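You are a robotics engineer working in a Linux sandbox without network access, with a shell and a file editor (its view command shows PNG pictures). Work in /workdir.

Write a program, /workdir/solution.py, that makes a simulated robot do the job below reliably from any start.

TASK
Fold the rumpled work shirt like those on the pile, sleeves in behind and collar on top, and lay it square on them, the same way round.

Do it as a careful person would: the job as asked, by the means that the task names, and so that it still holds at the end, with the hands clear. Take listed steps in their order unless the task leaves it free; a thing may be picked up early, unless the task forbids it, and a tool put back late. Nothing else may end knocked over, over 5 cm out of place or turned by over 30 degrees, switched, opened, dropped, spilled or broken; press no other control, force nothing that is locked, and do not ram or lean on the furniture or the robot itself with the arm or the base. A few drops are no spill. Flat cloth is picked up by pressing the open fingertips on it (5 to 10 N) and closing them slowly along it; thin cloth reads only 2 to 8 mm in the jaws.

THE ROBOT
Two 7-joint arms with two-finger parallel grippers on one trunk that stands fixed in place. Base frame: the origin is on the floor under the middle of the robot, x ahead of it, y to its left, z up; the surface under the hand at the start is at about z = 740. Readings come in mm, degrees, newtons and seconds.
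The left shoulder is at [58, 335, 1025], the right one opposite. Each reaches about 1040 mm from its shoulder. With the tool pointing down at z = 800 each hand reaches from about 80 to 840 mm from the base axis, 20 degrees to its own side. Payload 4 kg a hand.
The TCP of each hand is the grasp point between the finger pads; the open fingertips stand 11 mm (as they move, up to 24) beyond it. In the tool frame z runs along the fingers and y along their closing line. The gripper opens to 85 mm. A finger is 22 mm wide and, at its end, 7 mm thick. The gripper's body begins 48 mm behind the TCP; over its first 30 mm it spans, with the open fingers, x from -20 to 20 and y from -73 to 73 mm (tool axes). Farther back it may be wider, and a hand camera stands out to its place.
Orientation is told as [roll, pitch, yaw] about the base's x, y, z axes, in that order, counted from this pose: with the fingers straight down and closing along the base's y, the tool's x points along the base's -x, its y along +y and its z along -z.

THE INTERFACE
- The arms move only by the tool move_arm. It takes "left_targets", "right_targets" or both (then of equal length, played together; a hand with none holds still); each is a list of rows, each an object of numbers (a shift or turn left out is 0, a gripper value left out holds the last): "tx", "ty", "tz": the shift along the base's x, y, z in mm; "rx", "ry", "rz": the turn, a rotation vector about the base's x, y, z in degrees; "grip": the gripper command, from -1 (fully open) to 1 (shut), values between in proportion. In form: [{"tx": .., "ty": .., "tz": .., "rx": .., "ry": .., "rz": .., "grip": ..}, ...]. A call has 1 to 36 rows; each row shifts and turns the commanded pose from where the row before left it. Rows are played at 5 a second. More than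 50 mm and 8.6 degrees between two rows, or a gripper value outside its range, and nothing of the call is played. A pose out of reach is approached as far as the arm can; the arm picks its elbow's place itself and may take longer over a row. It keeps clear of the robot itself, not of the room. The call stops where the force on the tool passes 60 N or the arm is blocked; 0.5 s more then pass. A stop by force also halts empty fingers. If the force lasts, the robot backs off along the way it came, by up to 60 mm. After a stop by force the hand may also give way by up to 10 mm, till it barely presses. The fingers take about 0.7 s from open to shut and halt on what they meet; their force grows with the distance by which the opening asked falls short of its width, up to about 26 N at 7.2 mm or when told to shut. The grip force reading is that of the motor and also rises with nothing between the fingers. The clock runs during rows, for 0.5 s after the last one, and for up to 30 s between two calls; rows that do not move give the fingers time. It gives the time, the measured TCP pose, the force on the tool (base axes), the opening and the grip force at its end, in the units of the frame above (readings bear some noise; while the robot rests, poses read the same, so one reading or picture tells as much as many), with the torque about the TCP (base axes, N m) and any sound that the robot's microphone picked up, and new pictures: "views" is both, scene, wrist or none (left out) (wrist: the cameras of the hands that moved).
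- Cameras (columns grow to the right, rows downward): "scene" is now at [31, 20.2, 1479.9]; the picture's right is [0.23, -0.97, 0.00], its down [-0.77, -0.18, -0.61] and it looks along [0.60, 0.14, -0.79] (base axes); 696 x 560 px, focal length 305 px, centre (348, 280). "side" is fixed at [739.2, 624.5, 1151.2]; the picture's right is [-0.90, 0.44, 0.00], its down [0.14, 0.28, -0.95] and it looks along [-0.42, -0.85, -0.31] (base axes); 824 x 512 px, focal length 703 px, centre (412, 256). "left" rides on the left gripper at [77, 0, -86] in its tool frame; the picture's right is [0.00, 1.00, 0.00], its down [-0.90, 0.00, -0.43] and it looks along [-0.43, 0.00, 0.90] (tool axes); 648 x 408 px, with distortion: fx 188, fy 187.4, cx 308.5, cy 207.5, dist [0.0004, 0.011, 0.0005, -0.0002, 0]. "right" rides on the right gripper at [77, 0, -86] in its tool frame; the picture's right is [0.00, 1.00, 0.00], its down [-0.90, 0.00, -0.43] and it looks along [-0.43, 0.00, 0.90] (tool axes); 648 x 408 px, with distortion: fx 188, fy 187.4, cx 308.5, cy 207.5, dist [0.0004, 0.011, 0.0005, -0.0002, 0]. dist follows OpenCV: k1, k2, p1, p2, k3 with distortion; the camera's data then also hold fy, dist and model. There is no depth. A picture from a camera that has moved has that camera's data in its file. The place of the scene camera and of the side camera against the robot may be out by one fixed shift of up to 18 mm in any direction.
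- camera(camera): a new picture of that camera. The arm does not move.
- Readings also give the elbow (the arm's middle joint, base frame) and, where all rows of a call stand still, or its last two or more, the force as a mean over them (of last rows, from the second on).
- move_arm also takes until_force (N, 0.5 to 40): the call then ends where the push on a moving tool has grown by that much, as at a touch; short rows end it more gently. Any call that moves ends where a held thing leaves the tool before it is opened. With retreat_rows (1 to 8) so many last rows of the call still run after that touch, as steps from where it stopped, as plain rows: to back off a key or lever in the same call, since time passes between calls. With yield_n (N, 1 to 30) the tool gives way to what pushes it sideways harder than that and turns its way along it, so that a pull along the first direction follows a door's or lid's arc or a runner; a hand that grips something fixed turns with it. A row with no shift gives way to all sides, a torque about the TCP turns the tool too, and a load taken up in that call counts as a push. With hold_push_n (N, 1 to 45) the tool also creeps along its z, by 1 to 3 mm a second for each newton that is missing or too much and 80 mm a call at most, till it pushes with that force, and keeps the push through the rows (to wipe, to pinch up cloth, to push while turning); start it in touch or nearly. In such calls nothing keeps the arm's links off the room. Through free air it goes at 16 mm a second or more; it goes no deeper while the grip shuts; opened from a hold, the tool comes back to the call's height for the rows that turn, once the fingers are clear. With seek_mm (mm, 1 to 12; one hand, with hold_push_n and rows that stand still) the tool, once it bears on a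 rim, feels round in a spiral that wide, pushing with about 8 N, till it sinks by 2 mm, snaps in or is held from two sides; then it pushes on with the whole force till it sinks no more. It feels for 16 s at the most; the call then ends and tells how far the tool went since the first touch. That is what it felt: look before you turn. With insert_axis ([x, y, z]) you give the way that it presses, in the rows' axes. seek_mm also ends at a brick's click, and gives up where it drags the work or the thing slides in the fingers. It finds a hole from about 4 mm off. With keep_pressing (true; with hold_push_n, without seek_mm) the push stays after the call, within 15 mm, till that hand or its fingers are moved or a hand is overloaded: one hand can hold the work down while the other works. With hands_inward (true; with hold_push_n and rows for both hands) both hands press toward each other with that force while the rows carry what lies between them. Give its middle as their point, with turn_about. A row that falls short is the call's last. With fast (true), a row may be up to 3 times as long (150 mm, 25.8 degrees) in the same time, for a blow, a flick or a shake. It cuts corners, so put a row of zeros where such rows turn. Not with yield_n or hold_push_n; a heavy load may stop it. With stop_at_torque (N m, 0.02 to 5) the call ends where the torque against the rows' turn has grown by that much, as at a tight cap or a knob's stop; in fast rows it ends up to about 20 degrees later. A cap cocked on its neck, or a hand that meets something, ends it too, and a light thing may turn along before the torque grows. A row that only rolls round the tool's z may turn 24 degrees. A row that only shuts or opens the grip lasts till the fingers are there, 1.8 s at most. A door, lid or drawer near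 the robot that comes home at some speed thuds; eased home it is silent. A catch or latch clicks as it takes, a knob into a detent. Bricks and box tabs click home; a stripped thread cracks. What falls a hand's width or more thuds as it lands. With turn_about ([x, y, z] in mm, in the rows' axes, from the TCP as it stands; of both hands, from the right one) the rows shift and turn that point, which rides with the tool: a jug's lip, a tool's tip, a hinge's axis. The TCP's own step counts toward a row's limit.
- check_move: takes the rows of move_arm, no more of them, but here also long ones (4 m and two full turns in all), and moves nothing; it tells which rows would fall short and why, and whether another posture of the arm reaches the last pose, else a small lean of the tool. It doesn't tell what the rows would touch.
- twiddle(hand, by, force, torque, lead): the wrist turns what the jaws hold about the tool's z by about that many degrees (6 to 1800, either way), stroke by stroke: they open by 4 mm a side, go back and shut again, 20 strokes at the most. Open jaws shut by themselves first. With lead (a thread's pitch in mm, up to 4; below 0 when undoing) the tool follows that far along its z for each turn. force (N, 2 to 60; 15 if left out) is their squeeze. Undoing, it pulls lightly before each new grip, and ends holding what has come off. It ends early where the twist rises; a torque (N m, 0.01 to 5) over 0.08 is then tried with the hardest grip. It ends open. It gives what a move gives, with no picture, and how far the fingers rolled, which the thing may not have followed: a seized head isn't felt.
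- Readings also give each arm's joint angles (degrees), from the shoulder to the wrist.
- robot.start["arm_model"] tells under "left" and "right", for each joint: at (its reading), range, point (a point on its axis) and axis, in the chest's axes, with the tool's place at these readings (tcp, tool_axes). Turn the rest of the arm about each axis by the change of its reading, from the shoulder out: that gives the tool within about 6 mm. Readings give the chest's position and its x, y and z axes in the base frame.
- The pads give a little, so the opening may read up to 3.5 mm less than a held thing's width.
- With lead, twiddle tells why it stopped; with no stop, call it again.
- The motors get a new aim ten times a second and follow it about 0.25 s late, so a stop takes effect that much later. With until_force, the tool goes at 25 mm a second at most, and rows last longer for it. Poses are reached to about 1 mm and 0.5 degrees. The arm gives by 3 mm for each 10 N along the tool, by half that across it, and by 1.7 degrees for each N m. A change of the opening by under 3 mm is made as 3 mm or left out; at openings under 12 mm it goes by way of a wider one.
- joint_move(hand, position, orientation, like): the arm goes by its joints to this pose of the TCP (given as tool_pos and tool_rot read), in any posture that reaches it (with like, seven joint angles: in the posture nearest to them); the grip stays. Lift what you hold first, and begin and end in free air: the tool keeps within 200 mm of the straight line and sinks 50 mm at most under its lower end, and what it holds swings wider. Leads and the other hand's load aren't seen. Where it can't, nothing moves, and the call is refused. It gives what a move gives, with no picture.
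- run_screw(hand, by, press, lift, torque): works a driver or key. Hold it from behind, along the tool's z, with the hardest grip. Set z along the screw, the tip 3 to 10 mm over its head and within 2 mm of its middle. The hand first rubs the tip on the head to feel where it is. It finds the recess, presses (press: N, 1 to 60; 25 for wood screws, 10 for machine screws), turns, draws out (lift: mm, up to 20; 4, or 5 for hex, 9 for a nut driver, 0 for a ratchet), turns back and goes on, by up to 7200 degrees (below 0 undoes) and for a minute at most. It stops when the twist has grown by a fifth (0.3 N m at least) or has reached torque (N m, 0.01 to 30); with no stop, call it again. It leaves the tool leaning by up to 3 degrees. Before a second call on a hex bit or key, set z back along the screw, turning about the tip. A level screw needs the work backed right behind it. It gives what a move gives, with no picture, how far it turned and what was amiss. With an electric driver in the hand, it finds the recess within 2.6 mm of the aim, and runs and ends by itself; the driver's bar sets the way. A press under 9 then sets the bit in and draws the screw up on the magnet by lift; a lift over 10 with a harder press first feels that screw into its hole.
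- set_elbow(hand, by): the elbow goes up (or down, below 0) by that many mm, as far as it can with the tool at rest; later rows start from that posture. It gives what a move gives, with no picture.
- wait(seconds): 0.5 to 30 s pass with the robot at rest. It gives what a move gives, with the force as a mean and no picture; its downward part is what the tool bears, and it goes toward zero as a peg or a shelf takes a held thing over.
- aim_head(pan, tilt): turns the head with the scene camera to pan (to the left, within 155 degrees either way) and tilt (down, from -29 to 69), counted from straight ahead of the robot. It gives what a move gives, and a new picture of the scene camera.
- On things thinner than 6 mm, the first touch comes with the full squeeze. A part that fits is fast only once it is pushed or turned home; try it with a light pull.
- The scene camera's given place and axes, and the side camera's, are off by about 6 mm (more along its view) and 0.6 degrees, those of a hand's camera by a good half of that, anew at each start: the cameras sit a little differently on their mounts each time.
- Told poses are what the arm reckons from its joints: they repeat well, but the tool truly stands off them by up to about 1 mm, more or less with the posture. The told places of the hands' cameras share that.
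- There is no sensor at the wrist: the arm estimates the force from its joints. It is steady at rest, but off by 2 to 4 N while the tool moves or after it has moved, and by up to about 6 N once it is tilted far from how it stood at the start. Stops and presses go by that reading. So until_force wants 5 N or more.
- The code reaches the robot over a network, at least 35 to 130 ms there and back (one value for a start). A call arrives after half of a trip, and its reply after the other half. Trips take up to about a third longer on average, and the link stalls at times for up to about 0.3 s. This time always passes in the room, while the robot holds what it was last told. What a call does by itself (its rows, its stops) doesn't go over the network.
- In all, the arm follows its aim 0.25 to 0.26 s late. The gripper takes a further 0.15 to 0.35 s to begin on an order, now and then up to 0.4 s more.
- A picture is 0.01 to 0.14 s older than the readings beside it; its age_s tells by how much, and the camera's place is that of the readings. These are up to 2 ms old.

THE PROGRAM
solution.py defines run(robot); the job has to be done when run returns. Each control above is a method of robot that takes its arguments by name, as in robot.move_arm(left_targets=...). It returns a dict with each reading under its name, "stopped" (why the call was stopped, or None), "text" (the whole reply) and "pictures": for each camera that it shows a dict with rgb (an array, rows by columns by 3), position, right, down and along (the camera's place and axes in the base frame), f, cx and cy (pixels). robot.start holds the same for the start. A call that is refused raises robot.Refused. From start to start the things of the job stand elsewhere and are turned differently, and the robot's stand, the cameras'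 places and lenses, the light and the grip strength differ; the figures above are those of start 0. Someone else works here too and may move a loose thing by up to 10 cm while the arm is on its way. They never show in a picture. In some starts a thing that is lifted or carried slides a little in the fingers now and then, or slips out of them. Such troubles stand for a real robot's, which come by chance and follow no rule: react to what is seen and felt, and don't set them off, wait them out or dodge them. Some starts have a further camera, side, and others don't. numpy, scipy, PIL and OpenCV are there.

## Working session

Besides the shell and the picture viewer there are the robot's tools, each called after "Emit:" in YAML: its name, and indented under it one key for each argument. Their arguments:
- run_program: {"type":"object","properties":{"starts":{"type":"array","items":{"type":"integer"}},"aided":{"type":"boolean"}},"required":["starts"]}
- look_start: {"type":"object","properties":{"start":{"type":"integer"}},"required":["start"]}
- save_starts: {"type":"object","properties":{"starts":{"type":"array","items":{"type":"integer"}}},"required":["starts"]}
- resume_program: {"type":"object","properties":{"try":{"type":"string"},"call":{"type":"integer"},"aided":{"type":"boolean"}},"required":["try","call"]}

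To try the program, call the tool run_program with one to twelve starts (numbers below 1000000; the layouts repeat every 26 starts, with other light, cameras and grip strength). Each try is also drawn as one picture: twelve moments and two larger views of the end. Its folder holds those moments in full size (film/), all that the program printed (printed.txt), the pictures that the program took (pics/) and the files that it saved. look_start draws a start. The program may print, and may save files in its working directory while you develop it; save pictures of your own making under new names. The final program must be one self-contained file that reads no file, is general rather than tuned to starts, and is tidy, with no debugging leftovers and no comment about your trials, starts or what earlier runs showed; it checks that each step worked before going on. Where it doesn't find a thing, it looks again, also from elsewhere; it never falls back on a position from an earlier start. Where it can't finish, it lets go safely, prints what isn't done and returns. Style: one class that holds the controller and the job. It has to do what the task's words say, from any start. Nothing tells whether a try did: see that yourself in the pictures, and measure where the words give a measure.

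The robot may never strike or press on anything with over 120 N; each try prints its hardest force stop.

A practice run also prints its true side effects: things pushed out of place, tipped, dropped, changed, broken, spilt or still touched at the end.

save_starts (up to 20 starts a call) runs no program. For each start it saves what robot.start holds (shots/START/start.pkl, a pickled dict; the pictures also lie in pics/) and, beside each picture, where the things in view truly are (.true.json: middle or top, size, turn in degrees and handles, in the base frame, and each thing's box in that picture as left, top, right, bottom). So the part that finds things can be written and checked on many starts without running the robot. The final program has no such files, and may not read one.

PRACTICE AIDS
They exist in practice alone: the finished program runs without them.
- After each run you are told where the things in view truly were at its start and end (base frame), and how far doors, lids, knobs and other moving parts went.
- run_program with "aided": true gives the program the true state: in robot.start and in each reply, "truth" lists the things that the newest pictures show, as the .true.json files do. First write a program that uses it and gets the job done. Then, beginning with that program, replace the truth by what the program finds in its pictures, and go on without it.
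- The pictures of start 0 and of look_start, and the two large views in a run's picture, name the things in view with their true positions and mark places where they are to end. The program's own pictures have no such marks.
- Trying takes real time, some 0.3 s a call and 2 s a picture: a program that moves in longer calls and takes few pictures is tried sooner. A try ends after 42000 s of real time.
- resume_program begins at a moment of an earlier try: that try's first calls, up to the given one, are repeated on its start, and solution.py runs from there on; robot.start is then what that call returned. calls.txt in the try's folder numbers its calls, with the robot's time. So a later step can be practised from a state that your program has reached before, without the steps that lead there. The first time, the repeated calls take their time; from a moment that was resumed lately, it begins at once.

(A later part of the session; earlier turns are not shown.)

Emit:
run_program:
  starts: [6,22,8,25,18,21]
  aided: true

```text
start 6: the program ran to its end; ended at 405 s after 166 calls; force stops 0; side effects: ws pile was pushed out of place; ws shirt is still touched; picture: runs/028_start6/film.png
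truly, at the start (base frame, mm): rumpled work shirt middle [520.0, -155.0, 785.0], its own corners (two of the hem, then the upper outer ends) [[517.0, -143.0, 795.0], [443.0, -194.0, 741.0], [494.0, -149.0, 741.0], [563.0, -272.0, 741.0]], the middle of its top edge [529.0, -192.0, 744.0], 13% lying open; boxed cell middle [518.0, 255.0, 750.0], turned 5.0 degrees
truly, at the end (base frame, mm): rumpled work shirt middle [745.0, -435.0, 980.0], its own corners (two of the hem, then the upper outer ends) [[674.0, -398.0, 857.0], [772.0, -515.0, 821.0], [779.0, -508.0, 880.0], [729.0, -420.0, 903.0]], the middle of its top edge [747.0, -414.0, 797.0], 8% lying open; folded work shirt middle [556.0, -483.0, 769.0], turned -69.0 degrees; folded work shirt middle [560.0, -494.0, 749.0], turned -71.0 degrees
truly, parts that move: brown accessory box lid flap turns from 90 (shut) to 0 (open) degrees: 0 at the start, 0 to 0 on the way, 0 at the end; brown accessory box lid turns from 90 (shut) to 0 (open) degrees: 0 at the start, 0 to 0 on the way, 0 at the end; brown accessory box right lid wing turns from 90 (shut) to 0 (open) degrees: 0 at the start, 0 to 0 on the way, 0 at the end; brown accessory box left lid wing turns from 90 (shut) to 0 (open) degrees: 0 at the start, 0 to 0 on the way, 0 at the end; brown accessory box left back ear turns from 90 (shut) to 0 (open) degrees: 0 at the start, 0 to 0 on the way, 0 at the end; brown accessory box back wall turns from 90 (shut) to 0 (open) degrees: -0 at the start, -0 to -0 on the way, -0 at the end; brown accessory box right back ear turns from 90 (shut) to 0 (open) degrees: 0 at the start, 0 to 0 on the way, 0 at the end

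start 22: the program ran to its end; ended at 359 s after 150 calls; force stops 0; side effects: none; picture: runs/028_start22/film.png
truly, at the start (base frame, mm): rumpled work shirt middle [666.0, -124.0, 785.0], its own corners (two of the hem, then the upper outer ends) [[670.0, -113.0, 795.0], [579.0, -117.0, 741.0], [647.0, -106.0, 741.0], [641.0, -247.0, 741.0]], the middle of its top edge [654.0, -161.0, 744.0], 13% lying open
truly, at the end (base frame, mm): rumpled work shirt middle [631.0, -771.0, 791.0], its own corners (two of the hem, then the upper outer ends) [[760.0, -738.0, 794.0], [753.0, -904.0, 784.0], [731.0, -857.0, 789.0], [723.0, -753.0, 803.0]], the middle of its top edge [817.0, -796.0, 781.0], 29% lying open; boxed cell middle [618.0, 355.0, 750.0], turned 5.0 degrees; brown accessory box lid flap middle [583.0, 478.0, 741.0], turned to 0.0 degrees (shut 90.0, open 0.0)
truly, parts that move: brown accessory box lid flap turns from 90 (shut) to 0 (open) degrees: 0 at the start, 0 to 0 on the way, 0 at the end; brown accessory box left lid wing turns from 90 (shut) to 0 (open) degrees: 0 at the start, 0 to 0 on the way, 0 at the end; brown accessory box lid turns from 90 (shut) to 0 (open) degrees: 0 at the start, 0 to 0 on the way, 0 at the end; brown accessory box left back ear turns from 90 (shut) to 0 (open) degrees: 0 at the start, 0 to 0 on the way, 0 at the end; brown accessory box right lid wing turns from 90 (shut) to 0 (open) degrees: 0 at the start, 0 to 0 on the way, 0 at the end

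start 8: the program ran to its end; ended at 322 s after 124 calls; force stops 0; side effects: none; picture: runs/028_start8/film.png
truly, at the start (base frame, mm): rumpled work shirt middle [490.0, -54.0, 785.0], its own corners (two of the hem, then the upper outer ends) [[494.0, -43.0, 795.0], [404.0, -45.0, 741.0], [471.0, -35.0, 741.0], [463.0, -176.0, 741.0]], the middle of its top edge [477.0, -90.0, 744.0], 13% lying open; boxed cell middle [468.0, 405.0, 750.0], turned 5.0 degrees
truly, at the end (base frame, mm): rumpled work shirt middle [534.0, -726.0, 796.0], its own corners (two of the hem, then the upper outer ends) [[568.0, -661.0, 785.0], [642.0, -753.0, 788.0], [648.0, -708.0, 782.0], [610.0, -698.0, 786.0]], the middle of its top edge [721.0, -666.0, 776.0], 29% lying open; boxed cell middle [468.0, 405.0, 750.0], turned 5.0 degrees; brown accessory box lid flap middle [433.0, 528.0, 741.0], turned to 0.0 degrees (shut 90.0, open 0.0)
truly, parts that move: brown accessory box lid flap turns from 90 (shut) to 0 (open) degrees: 0 at the start, 0 to 0 on the way, 0 at the end; brown accessory box left lid wing turns from 90 (shut) to 0 (open) degrees: 0 at the start, 0 to 0 on the way, 0 at the end; brown accessory box lid turns from 90 (shut) to 0 (open) degrees: 0 at the start, 0 to 0 on the way, 0 at the end; brown accessory box left back ear turns from 90 (shut) to 0 (open) degrees: 0 at the start, 0 to 0 on the way, 0 at the end; brown accessory box right lid wing turns from 90 (shut) to 0 (open) degrees: 0 at the start, 0 to 0 on the way, 0 at the end

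start 25: the program ran to its end; ended at 283 s after 120 calls; force stops 0; side effects: none; picture: runs/028_start25/film.png
truly, at the start (base frame, mm): rumpled work shirt middle [544.0, 374.0, 785.0], its own corners (two of the hem, then the upper outer ends) [[545.0, 386.0, 795.0], [458.0, 364.0, 741.0], [521.0, 389.0, 741.0], [543.0, 249.0, 741.0]], the middle of its top edge [539.0, 336.0, 744.0], 13% lying open; boxed cell middle [518.0, 755.0, 750.0], turned 5.0 degrees; folded work shirt middle [573.0, -236.0, 769.0], turned -68.0 degrees
truly, at the end (base frame, mm): rumpled work shirt middle [559.0, -248.0, 794.0], its own corners (two of the hem, then the upper outer ends) [[640.0, -188.0, 781.0], [681.0, -258.0, 784.0], [681.0, -259.0, 786.0], [638.0, -162.0, 803.0]], the middle of its top edge [729.0, -189.0, 783.0], 27% lying open; folded work shirt middle [573.0, -236.0, 769.0], turned -68.0 degrees; folded work shirt middle [576.0, -248.0, 749.0], turned -71.0 degrees
truly, parts that move: brown accessory box left lid wing turns from 90 (shut) to 0 (open) degrees: 0 at the start, 0 to 0 on the way, 0 at the end; brown accessory box lid flap turns from 90 (shut) to 0 (open) degrees: 0 at the start, 0 to 0 on the way, 0 at the end; brown accessory box right lid wing turns from 90 (shut) to 0 (open) degrees: 0 at the start, 0 to 0 on the way, 0 at the end; brown accessory box lid turns from 90 (shut) to 0 (open) degrees: 0 at the start, 0 to 0 on the way, 0 at the end

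start 18: the program ran to its end; ended at 289 s after 110 calls; force stops 0; side effects: none; picture: runs/028_start18/film.png
truly, at the start (base frame, mm): rumpled work shirt middle [541.0, 495.0, 785.0], its own corners (two of the hem, then the upper outer ends) [[542.0, 507.0, 795.0], [456.0, 482.0, 741.0], [519.0, 509.0, 741.0], [545.0, 370.0, 741.0]], the middle of its top edge [538.0, 457.0, 744.0], 13% lying open; folded work shirt middle [604.0, -51.0, 769.0], turned -90.0 degrees; folded work shirt middle [610.0, -60.0, 749.0], turned -93.0 degrees
truly, at the end (base frame, mm): rumpled work shirt middle [582.0, -59.0, 794.0], its own corners (two of the hem, then the upper outer ends) [[674.0, -21.0, 785.0], [686.0, -155.0, 784.0], [702.0, -130.0, 789.0], [677.0, 28.0, 798.0]], the middle of its top edge [772.0, -53.0, 782.0], 29% lying open; folded work shirt middle [604.0, -51.0, 769.0], turned -90.0 degrees; folded work shirt middle [610.0, -60.0, 749.0], turned -93.0 degrees
truly, parts that move: brown accessory box left lid wing turns from 90 (shut) to 0 (open) degrees: 0 at the start, 0 to 0 on the way, 0 at the end; brown accessory box lid flap turns from 90 (shut) to 0 (open) degrees: 0 at the start, 0 to 0 on the way, 0 at the end; brown accessory box right lid wing turns from 90 (shut) to 0 (open) degrees: 0 at the start, 0 to 0 on the way, 0 at the end; brown accessory box lid turns from 90 (shut) to 0 (open) degrees: 0 at the start, 0 to 0 on the way, 0 at the end

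start 21: the program ran to its end; ended at 332 s after 137 calls; force stops 0; side effects: none; picture: runs/028_start21/film.png
truly, at the start (base frame, mm): rumpled work shirt middle [516.0, -131.0, 785.0], its own corners (two of the hem, then the upper outer ends) [[520.0, -120.0, 795.0], [429.0, -126.0, 741.0], [496.0, -113.0, 741.0], [494.0, -254.0, 741.0]], the middle of its top edge [504.0, -168.0, 744.0], 13% lying open; boxed cell middle [518.0, 355.0, 750.0], turned 5.0 degrees
truly, at the end (base frame, mm): rumpled work shirt middle [614.0, -601.0, 794.0], its own corners (two of the hem, then the upper outer ends) [[704.0, -499.0, 785.0], [797.0, -653.0, 784.0], [734.0, -644.0, 796.0], [679.0, -546.0, 806.0]], the middle of its top edge [784.0, -546.0, 784.0], 27% lying open; boxed cell middle [518.0, 355.0, 750.0], turned 5.0 degrees; brown accessory box lid flap middle [483.0, 478.0, 741.0], turned to 0.0 degrees (shut 90.0, open 0.0)
truly, parts that move: brown accessory box lid flap turns from 90 (shut) to 0 (open) degrees: 0 at the start, 0 to 0 on the way, 0 at the end; brown accessory box left lid wing turns from 90 (shut) to 0 (open) degrees: 0 at the start, 0 to 0 on the way, 0 at the end; brown accessory box lid turns from 90 (shut) to 0 (open) degrees: 0 at the start, 0 to 0 on the way, 0 at the end; brown accessory box left back ear turns from 90 (shut) to 0 (open) degrees: 0 at the start, 0 to 0 on the way, 0 at the end; brown accessory box right lid wing turns from 90 (shut) to 0 (open) degrees: 0 at the start, 0 to 0 on the way, 0 at the end; brown accessory box back wall turns from 90 (shut) to 0 (open) degrees: -0 at the start, -0 to -0 on the way, -0 at the end
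```

```bash
cd /workdir; for s in 6 22 8 25 18 21; do echo "== $s"; grep -E ">> (inset|sides|package|placed|FAULTS \[.+\]|stack|returned)|PRINT|QUIT" runs/028_start$s/log.txt | cut -c1-380; grep ">> true" runs/028_start$s/log.txt | tail -1; grep -A4 ">> stack" runs/028_start$s/log.txt | tail -4 | cut -c1-250; done; python dev/stk.py 028_start22 028_start8 028_start25 028_start18 028_start21; cp view/h.png view/g.png;  python dev/ends.py 028_start22 028_start8 028_start25 028_start18 028_start21
```

```text
== 6
   >> sides held=[[-288.6, 533.6], [-229.1, 16.8]] stops=[-63.0, -87.6] pose=[616.0, -486.6, 91.1] error=[10.0, -2.2] edges=[[-133.3, 132.9], [-139.2, 141.1], [-140.1, 144.0], [-145.4, 144.8], [-151.1, 151.2]] neck=[-5.0, 660.0]
   >> package pose=[606.5, -160.7, 89.9] edges=[[-140.5, 143.5], [-144.6, 143.4], [-142.7, 143.4], [-146.7, 145.3], [-146.8, 147.2], [-148.8, 149.2], [-148.9, 151.1]] ends=[[4.5, 328.5], [0.6, 348.6], [-3.3, 332.7], [-3.2, 346.8], [4.8, 324.8]] neck=[-6.9, 331.5]
PRINT The folded shirt measures 292 by 351 mm.
   >> inset apart=146.0 gap=63.4
   >> stack pose=[606.1, -160.7, 89.9] held=[[73.7, 28.9], [-99.8, 35.7]] hang=305.5
QUIT
   >> stack pose=[606.1, -160.7, 89.9] held=[[73.7, 28.9], [-99.8, 35.7]] hang=305.5
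#165 [399.1|5360] stack<fold_and_stack(15) L[680, -67, 1102] w7.7 t24 F5 j3,7:80,5 R[506, -68, 1100] w6.7 t34 F4 j3,7:16,-7 
#166 [404.9|5517] stack<fold_and_stack(26) L[712, -347, 1122] w7.2 t57 F6 j3,7:81,-117 R[771, -504, 1115] w6.5 t24 F7 j3,7:17,117 
QUIT
== 22
   >> sides held=[[-328.4, 545.5], [-229.2, 13.3]] stops=[-36.6, -92.9] pose=[712.0, -380.0, 90.0] error=[-4.1, -1.6] edges=[[-140.0, 120.0], [-142.1, 125.9], [-140.2, 127.8], [-138.4, 125.7], [-134.5, 127.6]] neck=[-3.7, 664.5]
   >> package pose=[706.8, -61.4, 88.7] edges=[[-137.6, 138.7], [-136.4, 137.8], [-137.3, 136.9], [-136.2, 136.1], [-137.0, 135.2], [-134.0, 134.3], [-132.9, 135.4]] ends=[[-1.3, 339.1], [-0.4, 357.8], [-0.7, 339.7], [1.0, 357.1], [1.9, 336.0]] neck=[-6.5, 339.6]
PRINT The folded shirt measures 272 by 358 mm.
   >> inset apart=138.0 gap=63.0
   >> stack pose=[706.9, -61.4, 88.8] held=[[75.1, 34.0], [-92.2, 33.8]] hang=312.8
   >> placed edges=[[-133.2, 143.0], [-128.5, 140.5], [-132.7, 149.4], [-133.8, 159.8], [-135.4, 162.5]] ends=[[-168.3, 158.2], [-175.7, 181.4], [-181.1, 177.7], [-177.5, 188.4], [-174.1, 173.8]] print=[8.5, 19.2] slant=-0.885 creases=0.057
PRINT On the pile it overhangs by 23 mm, and its print is 15 mm out of place.
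   >> returned pose=[644.5, -757.2, -8.4] home=[649.0, -759.2, -8.1]
PRINT The shirt lies folded on the pile.
   >> true corners=[[-115.0, 156.9], [-127.5, -153.8], [139.9, -167.2], [166.0, 153.9]] centre=[18.8, -10.2] neck=[14.4, 177.4] own=[[-33.9, 112.1], [131.1, 131.1], [88.1, 102.0], [-13.3, 77.9]] top=45.0
#126 [302.5|3269] stack<fold_and_stack(15) L[783, 33, 1110] w7.3 t31 F4 j3,7:-14,-4 R[617, 35, 1111] w7.3 t35 F3 j3,7:25,-2 
#127 [307.3|3444] stack<fold_and_stack(21) L[855, -249, 1126] w6.8 t68 F2 j3,7:1,-97 R[826, -408, 1127] w6.8 t30 F6 j3,7:13,110 
#128 [311.2|3626] stack<fold_and_stack(16) L[525, -190, 803] w6.8 t1 F4 j3,7:1,-108 R[497, -356, 801] w7.3 t0 F5 j3,7:12,114 
#129 [314.5|3762] release<stack(5) L[487, -181, 891] w40.0 t0 F0 j3,7:2,-109 R[458, -352, 889] w40.0 t0 F1 j3,7:13,109 
== 8
   >> sides held=[[-311.2, 523.7], [-229.7, 14.1]] stops=[-44.4, -78.1] pose=[577.9, -320.3, 89.5] error=[3.9, -6.0] edges=[[-124.4, 135.8], [-131.4, 140.7], [-134.8, 139.3], [-138.3, 133.8], [-155.4, 138.7]] neck=[-6.5, 632.8]
   >> package pose=[582.9, -30.1, 91.2] edges=[[-138.4, 137.9], [-141.4, 140.6], [-140.8, 137.5], [-137.9, 138.3], [-135.1, 141.2], [-142.2, 144.0], [-151.3, 144.8]] ends=[[6.3, 348.4], [3.5, 359.8], [-4.0, 342.3], [-1.6, 330.7], [3.8, 325.9]] neck=[1.6, 339.6]
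PRINT The folded shirt measures 280 by 360 mm.
   >> inset apart=122.0 gap=90.0
   >> stack pose=[582.9, -30.1, 91.1] held=[[74.8, 29.5], [-75.4, 34.9]] hang=314.7
   >> placed edges=[[-131.3, 145.4], [-130.2, 151.0], [-135.0, 151.7], [-136.7, 147.4], [-137.4, 149.0]] ends=[[-170.8, 152.7], [-179.5, 190.4], [-183.7, 190.3], [-176.3, 205.9], [-175.7, 188.2]] print=[-5.3, 51.7] slant=-2.7 creases=0.067
PRINT On the pile it overhangs by 18 mm, and its print is 48 mm out of place.
   >> FAULTS ['the shirt does not lie square on the pile']
   >> returned pose=[537.2, -709.2, 20.2] home=[537.3, -710.5, 19.6]
PRINT The shirt lies folded on the pile.
   >> true corners=[[160.2, 168.3], [-92.7, 172.1], [-116.2, -155.6], [129.5, -170.6]] centre=[17.9, -6.5] neck=[25.4, 189.7] own=[[-31.6, 47.7], [80.2, 85.8], [39.9, 106.8], [17.5, 74.5]] top=54.0
#98 [260.5|3689] stack<fold_and_stack(15) L[655, 68, 1115] w7.7 t13 F2 j3,7:-9,-7 R[505, 62, 1111] w7.0 t17 F3 j3,7:-1,-20 
#99 [266.1|3905] stack<fold_and_stack(25) L[680, -385, 1129] w7.0 t59 F9 j3,7:6,-133 R[731, -519, 1126] w7.0 t19 F9 j3,7:-6,108 
#100 [269.9|4074] stack<fold_and_stack(16) L[364, -508, 805] w7.7 t33 F8 j3,7:6,-154 R[420, -646, 799] w7.7 t0 F7 j3,7:-8,128 
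#101 [273.1|4177] release<stack(5) L[325, -520, 893] w40.0 t35 F3 j3,7:6,-155 R[388, -662, 889] w40.3 t0 F0 j3,7:-10,132 
== 25
   >> sides held=[[-316.4, 542.8], [-230.3, 7.9]] stops=[-46.2, -95.7] pose=[608.0, -11.4, 90.0] error=[-8.0, -8.3] edges=[[-132.0, 122.0], [-138.0, 122.0], [-138.0, 124.1], [-133.9, 126.1], [-131.9, 130.1]] neck=[-12.4, 647.1]
   >> package pose=[611.1, 5.9, 88.6] edges=[[-128.0, 130.3], [-131.0, 131.2], [-132.0, 130.3], [-131.0, 131.1], [-130.0, 130.3], [-131.1, 131.3], [-130.1, 130.3]] ends=[[-2.9, 355.5], [-1.9, 364.2], [-2.0, 348.3], [1.9, 354.0], [6.9, 341.0]] neck=[-13.5, 348.5]
PRINT The folded shirt measures 262 by 368 mm.
   >> inset apart=122.0 gap=90.4
   >> stack pose=[610.6, 5.9, 88.3] held=[[74.9, 32.7], [-74.9, 32.8]] hang=322.8
   >> placed edges=[[-137.3, 131.6], [-130.7, 130.4], [-134.2, 135.1], [-137.2, 139.9], [-137.5, 140.3]] ends=[[-178.0, 153.7], [-185.9, 179.5], [-190.7, 168.4], [-188.4, 190.1], [-186.7, 171.8]] print=[4.5, 29.5] slant=-5.8 creases=0.084
PRINT On the pile it overhangs by 3 mm, and its print is 26 mm out of place.
PRINT The shirt lies folded on the pile.
   >> true corners=[[142.4, 160.3], [-94.3, 169.7], [-132.4, -167.6], [120.8, -181.5]] centre=[5.9, -17.5] neck=[14.9, 162.2] own=[[-19.4, 80.1], [60.9, 91.9], [61.8, 91.5], [-44.3, 88.0]] top=47.0
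#106 [247.2|3339] stack<fold_and_stack(15) L[688, 101, 1121] w7.7 t15 F3 j3,7:-4,0 R[537, 103, 1121] w7.1 t18 F4 j3,7:22,-15 
#107 [253.0|3555] stack<fold_and_stack(26) L[728, -96, 1136] w6.8 t34 F4 j3,7:10,-121 R[782, -233, 1137] w6.8 t25 F5 j3,7:4,119 
#108 [256.9|3716] stack<fold_and_stack(16) L[406, -221, 801] w6.8 t0 F2 j3,7:10,-144 R[460, -362, 800] w6.8 t0 F6 j3,7:4,135 
#109 [260.2|3818] release<stack(5) L[371, -235, 890] w40.0 t0 F1 j3,7:11,-148 R[426, -376, 888] w40.0 t0 F2 j3,7:4,134 
== 18
   >> sides held=[[-314.3, 533.1], [-229.3, 12.1]] stops=[-45.4, -86.7] pose=[655.9, 142.9, 89.4] error=[-1.4, -1.2] edges=[[-136.5, 131.7], [-137.7, 138.4], [-139.3, 142.8], [-139.0, 139.1], [-136.3, 131.8]] neck=[-3.1, 643.0]
   >> package pose=[666.7, 161.2, 87.9] edges=[[-140.1, 142.5], [-139.5, 139.0], [-139.0, 139.2], [-138.4, 138.1], [-135.8, 138.4], [-137.0, 137.2], [-136.4, 135.8]] ends=[[0.5, 353.1], [-0.1, 374.3], [-1.4, 351.2], [1.3, 358.0], [2.8, 343.1]] neck=[-3.0, 350.6]
PRINT The folded shirt measures 277 by 374 mm.
   >> inset apart=122.0 gap=88.9
   >> stack pose=[666.7, 161.2, 87.8] held=[[74.8, 36.0], [-75.7, 34.1]] hang=329.2
   >> placed edges=[[-144.1, 135.9], [-139.1, 138.9], [-132.1, 152.0], [-134.9, 151.3], [-137.6, 136.5]] ends=[[-183.9, 152.3], [-191.3, 174.8], [-190.5, 177.7], [-189.5, 188.6], [-185.0, 175.1]] print=[-12.0, 30.3] slant=-1.4 creases=0.059
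PRINT On the pile it overhangs by 14 mm, and its print is 26 mm out of place.
PRINT The shirt lies folded on the pile.
   >> true corners=[[-98.0, 154.0], [-142.0, -170.0], [136.0, -176.0], [133.0, 175.0]] centre=[8.0, -22.0] neck=[2.0, 168.0] own=[[-30.0, 70.0], [104.0, 82.0], [79.0, 98.0], [-79.0, 73.0]] top=47.0
#96 [252.4|3687] stack<fold_and_stack(15) L[743, 258, 1127] w9.2 t19 F4 j3,7:-6,14 R[593, 263, 1131] w8.0 t35 F4 j3,7:9,-27 
#97 [257.5|3857] stack<fold_and_stack(22) L[809, 19, 1144] w8.5 t38 F2 j3,7:6,-90 R[804, -129, 1144] w8.0 t32 F3 j3,7:-1,94 
#98 [261.6|4008] stack<fold_and_stack(17) L[456, 25, 801] w8.8 t0 F4 j3,7:3,-105 R[451, -126, 800] w8.0 t0 F4 j3,7:0,81 
#99 [264.9|4099] release<stack(5) L[418, 26, 889] w40.5 t0 F2 j3,7:3,-107 R[414, -126, 888] w40.0 t0 F2 j3,7:-1,79 
== 21
   >> sides held=[[-316.3, 545.7], [-229.3, 7.8]] stops=[-41.1, -82.4] pose=[598.0, -365.3, 89.2] error=[1.4, -7.4] edges=[[-124.6, 137.4], [-132.1, 144.1], [-140.1, 140.1], [-140.1, 134.1], [-135.7, 136.5]] neck=[-8.0, 661.2]
   >> package pose=[599.0, -45.3, 89.0] edges=[[-139.6, 140.5], [-138.2, 138.0], [-138.9, 137.3], [-137.6, 136.6], [-138.2, 138.0], [-136.9, 137.3], [-137.5, 136.6]] ends=[[3.4, 331.5], [2.0, 350.0], [-2.6, 331.5], [0.5, 348.5], [7.2, 325.2]] neck=[-8.5, 331.6]
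PRINT The folded shirt measures 276 by 350 mm.
   >> inset apart=122.0 gap=83.4
   >> stack pose=[598.8, -45.3, 89.0] held=[[75.3, 33.2], [-76.1, 35.9]] hang=305.0
   >> placed edges=[[-131.4, 150.2], [-129.8, 143.6], [-133.3, 147.7], [-137.8, 152.1], [-135.8, 154.1]] ends=[[-169.4, 150.7], [-177.4, 174.3], [-179.2, 165.2], [-178.6, 187.6], [-177.3, 168.1]] print=[16.3, 8.9] slant=0.12 creases=0.088
PRINT On the pile it overhangs by 14 mm, and its print is 16 mm out of place.
   >> returned pose=[626.0, -586.1, 15.4] home=[626.2, -586.5, 14.7]
PRINT The shirt lies folded on the pile.
   >> true corners=[[147.5, 155.4], [-128.7, 109.7], [-120.9, -164.0], [143.0, -169.0]] centre=[14.3, -15.5] neck=[8.3, 163.0] own=[[-59.0, 99.1], [114.7, 146.0], [88.7, 88.0], [-20.7, 62.1]] top=48.0
#111 [270.9|3465] stack<fold_and_stack(15) L[675, 50, 1104] w8.4 t15 F2 j3,7:-18,-7 R[524, 50, 1102] w7.6 t21 F3 j3,7:2,-18 
#112 [276.8|3692] stack<fold_and_stack(25) L[774, -268, 1118] w8.0 t56 F3 j3,7:-1,-127 R[818, -407, 1118] w7.1 t28 F6 j3,7:-8,113 
#113 [280.7|3856] stack<fold_and_stack(16) L[461, -362, 804] w8.4 t17 F4 j3,7:0,-148 R[506, -508, 800] w7.6 t0 F3 j3,7:-7,125 
#114 [283.4|3952] release<stack(5) L[423, -371, 891] w40.5 t18 F2 j3,7:0,-149 R[470, -519, 888] w40.5 t0 F1 j3,7:-9,128 
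```

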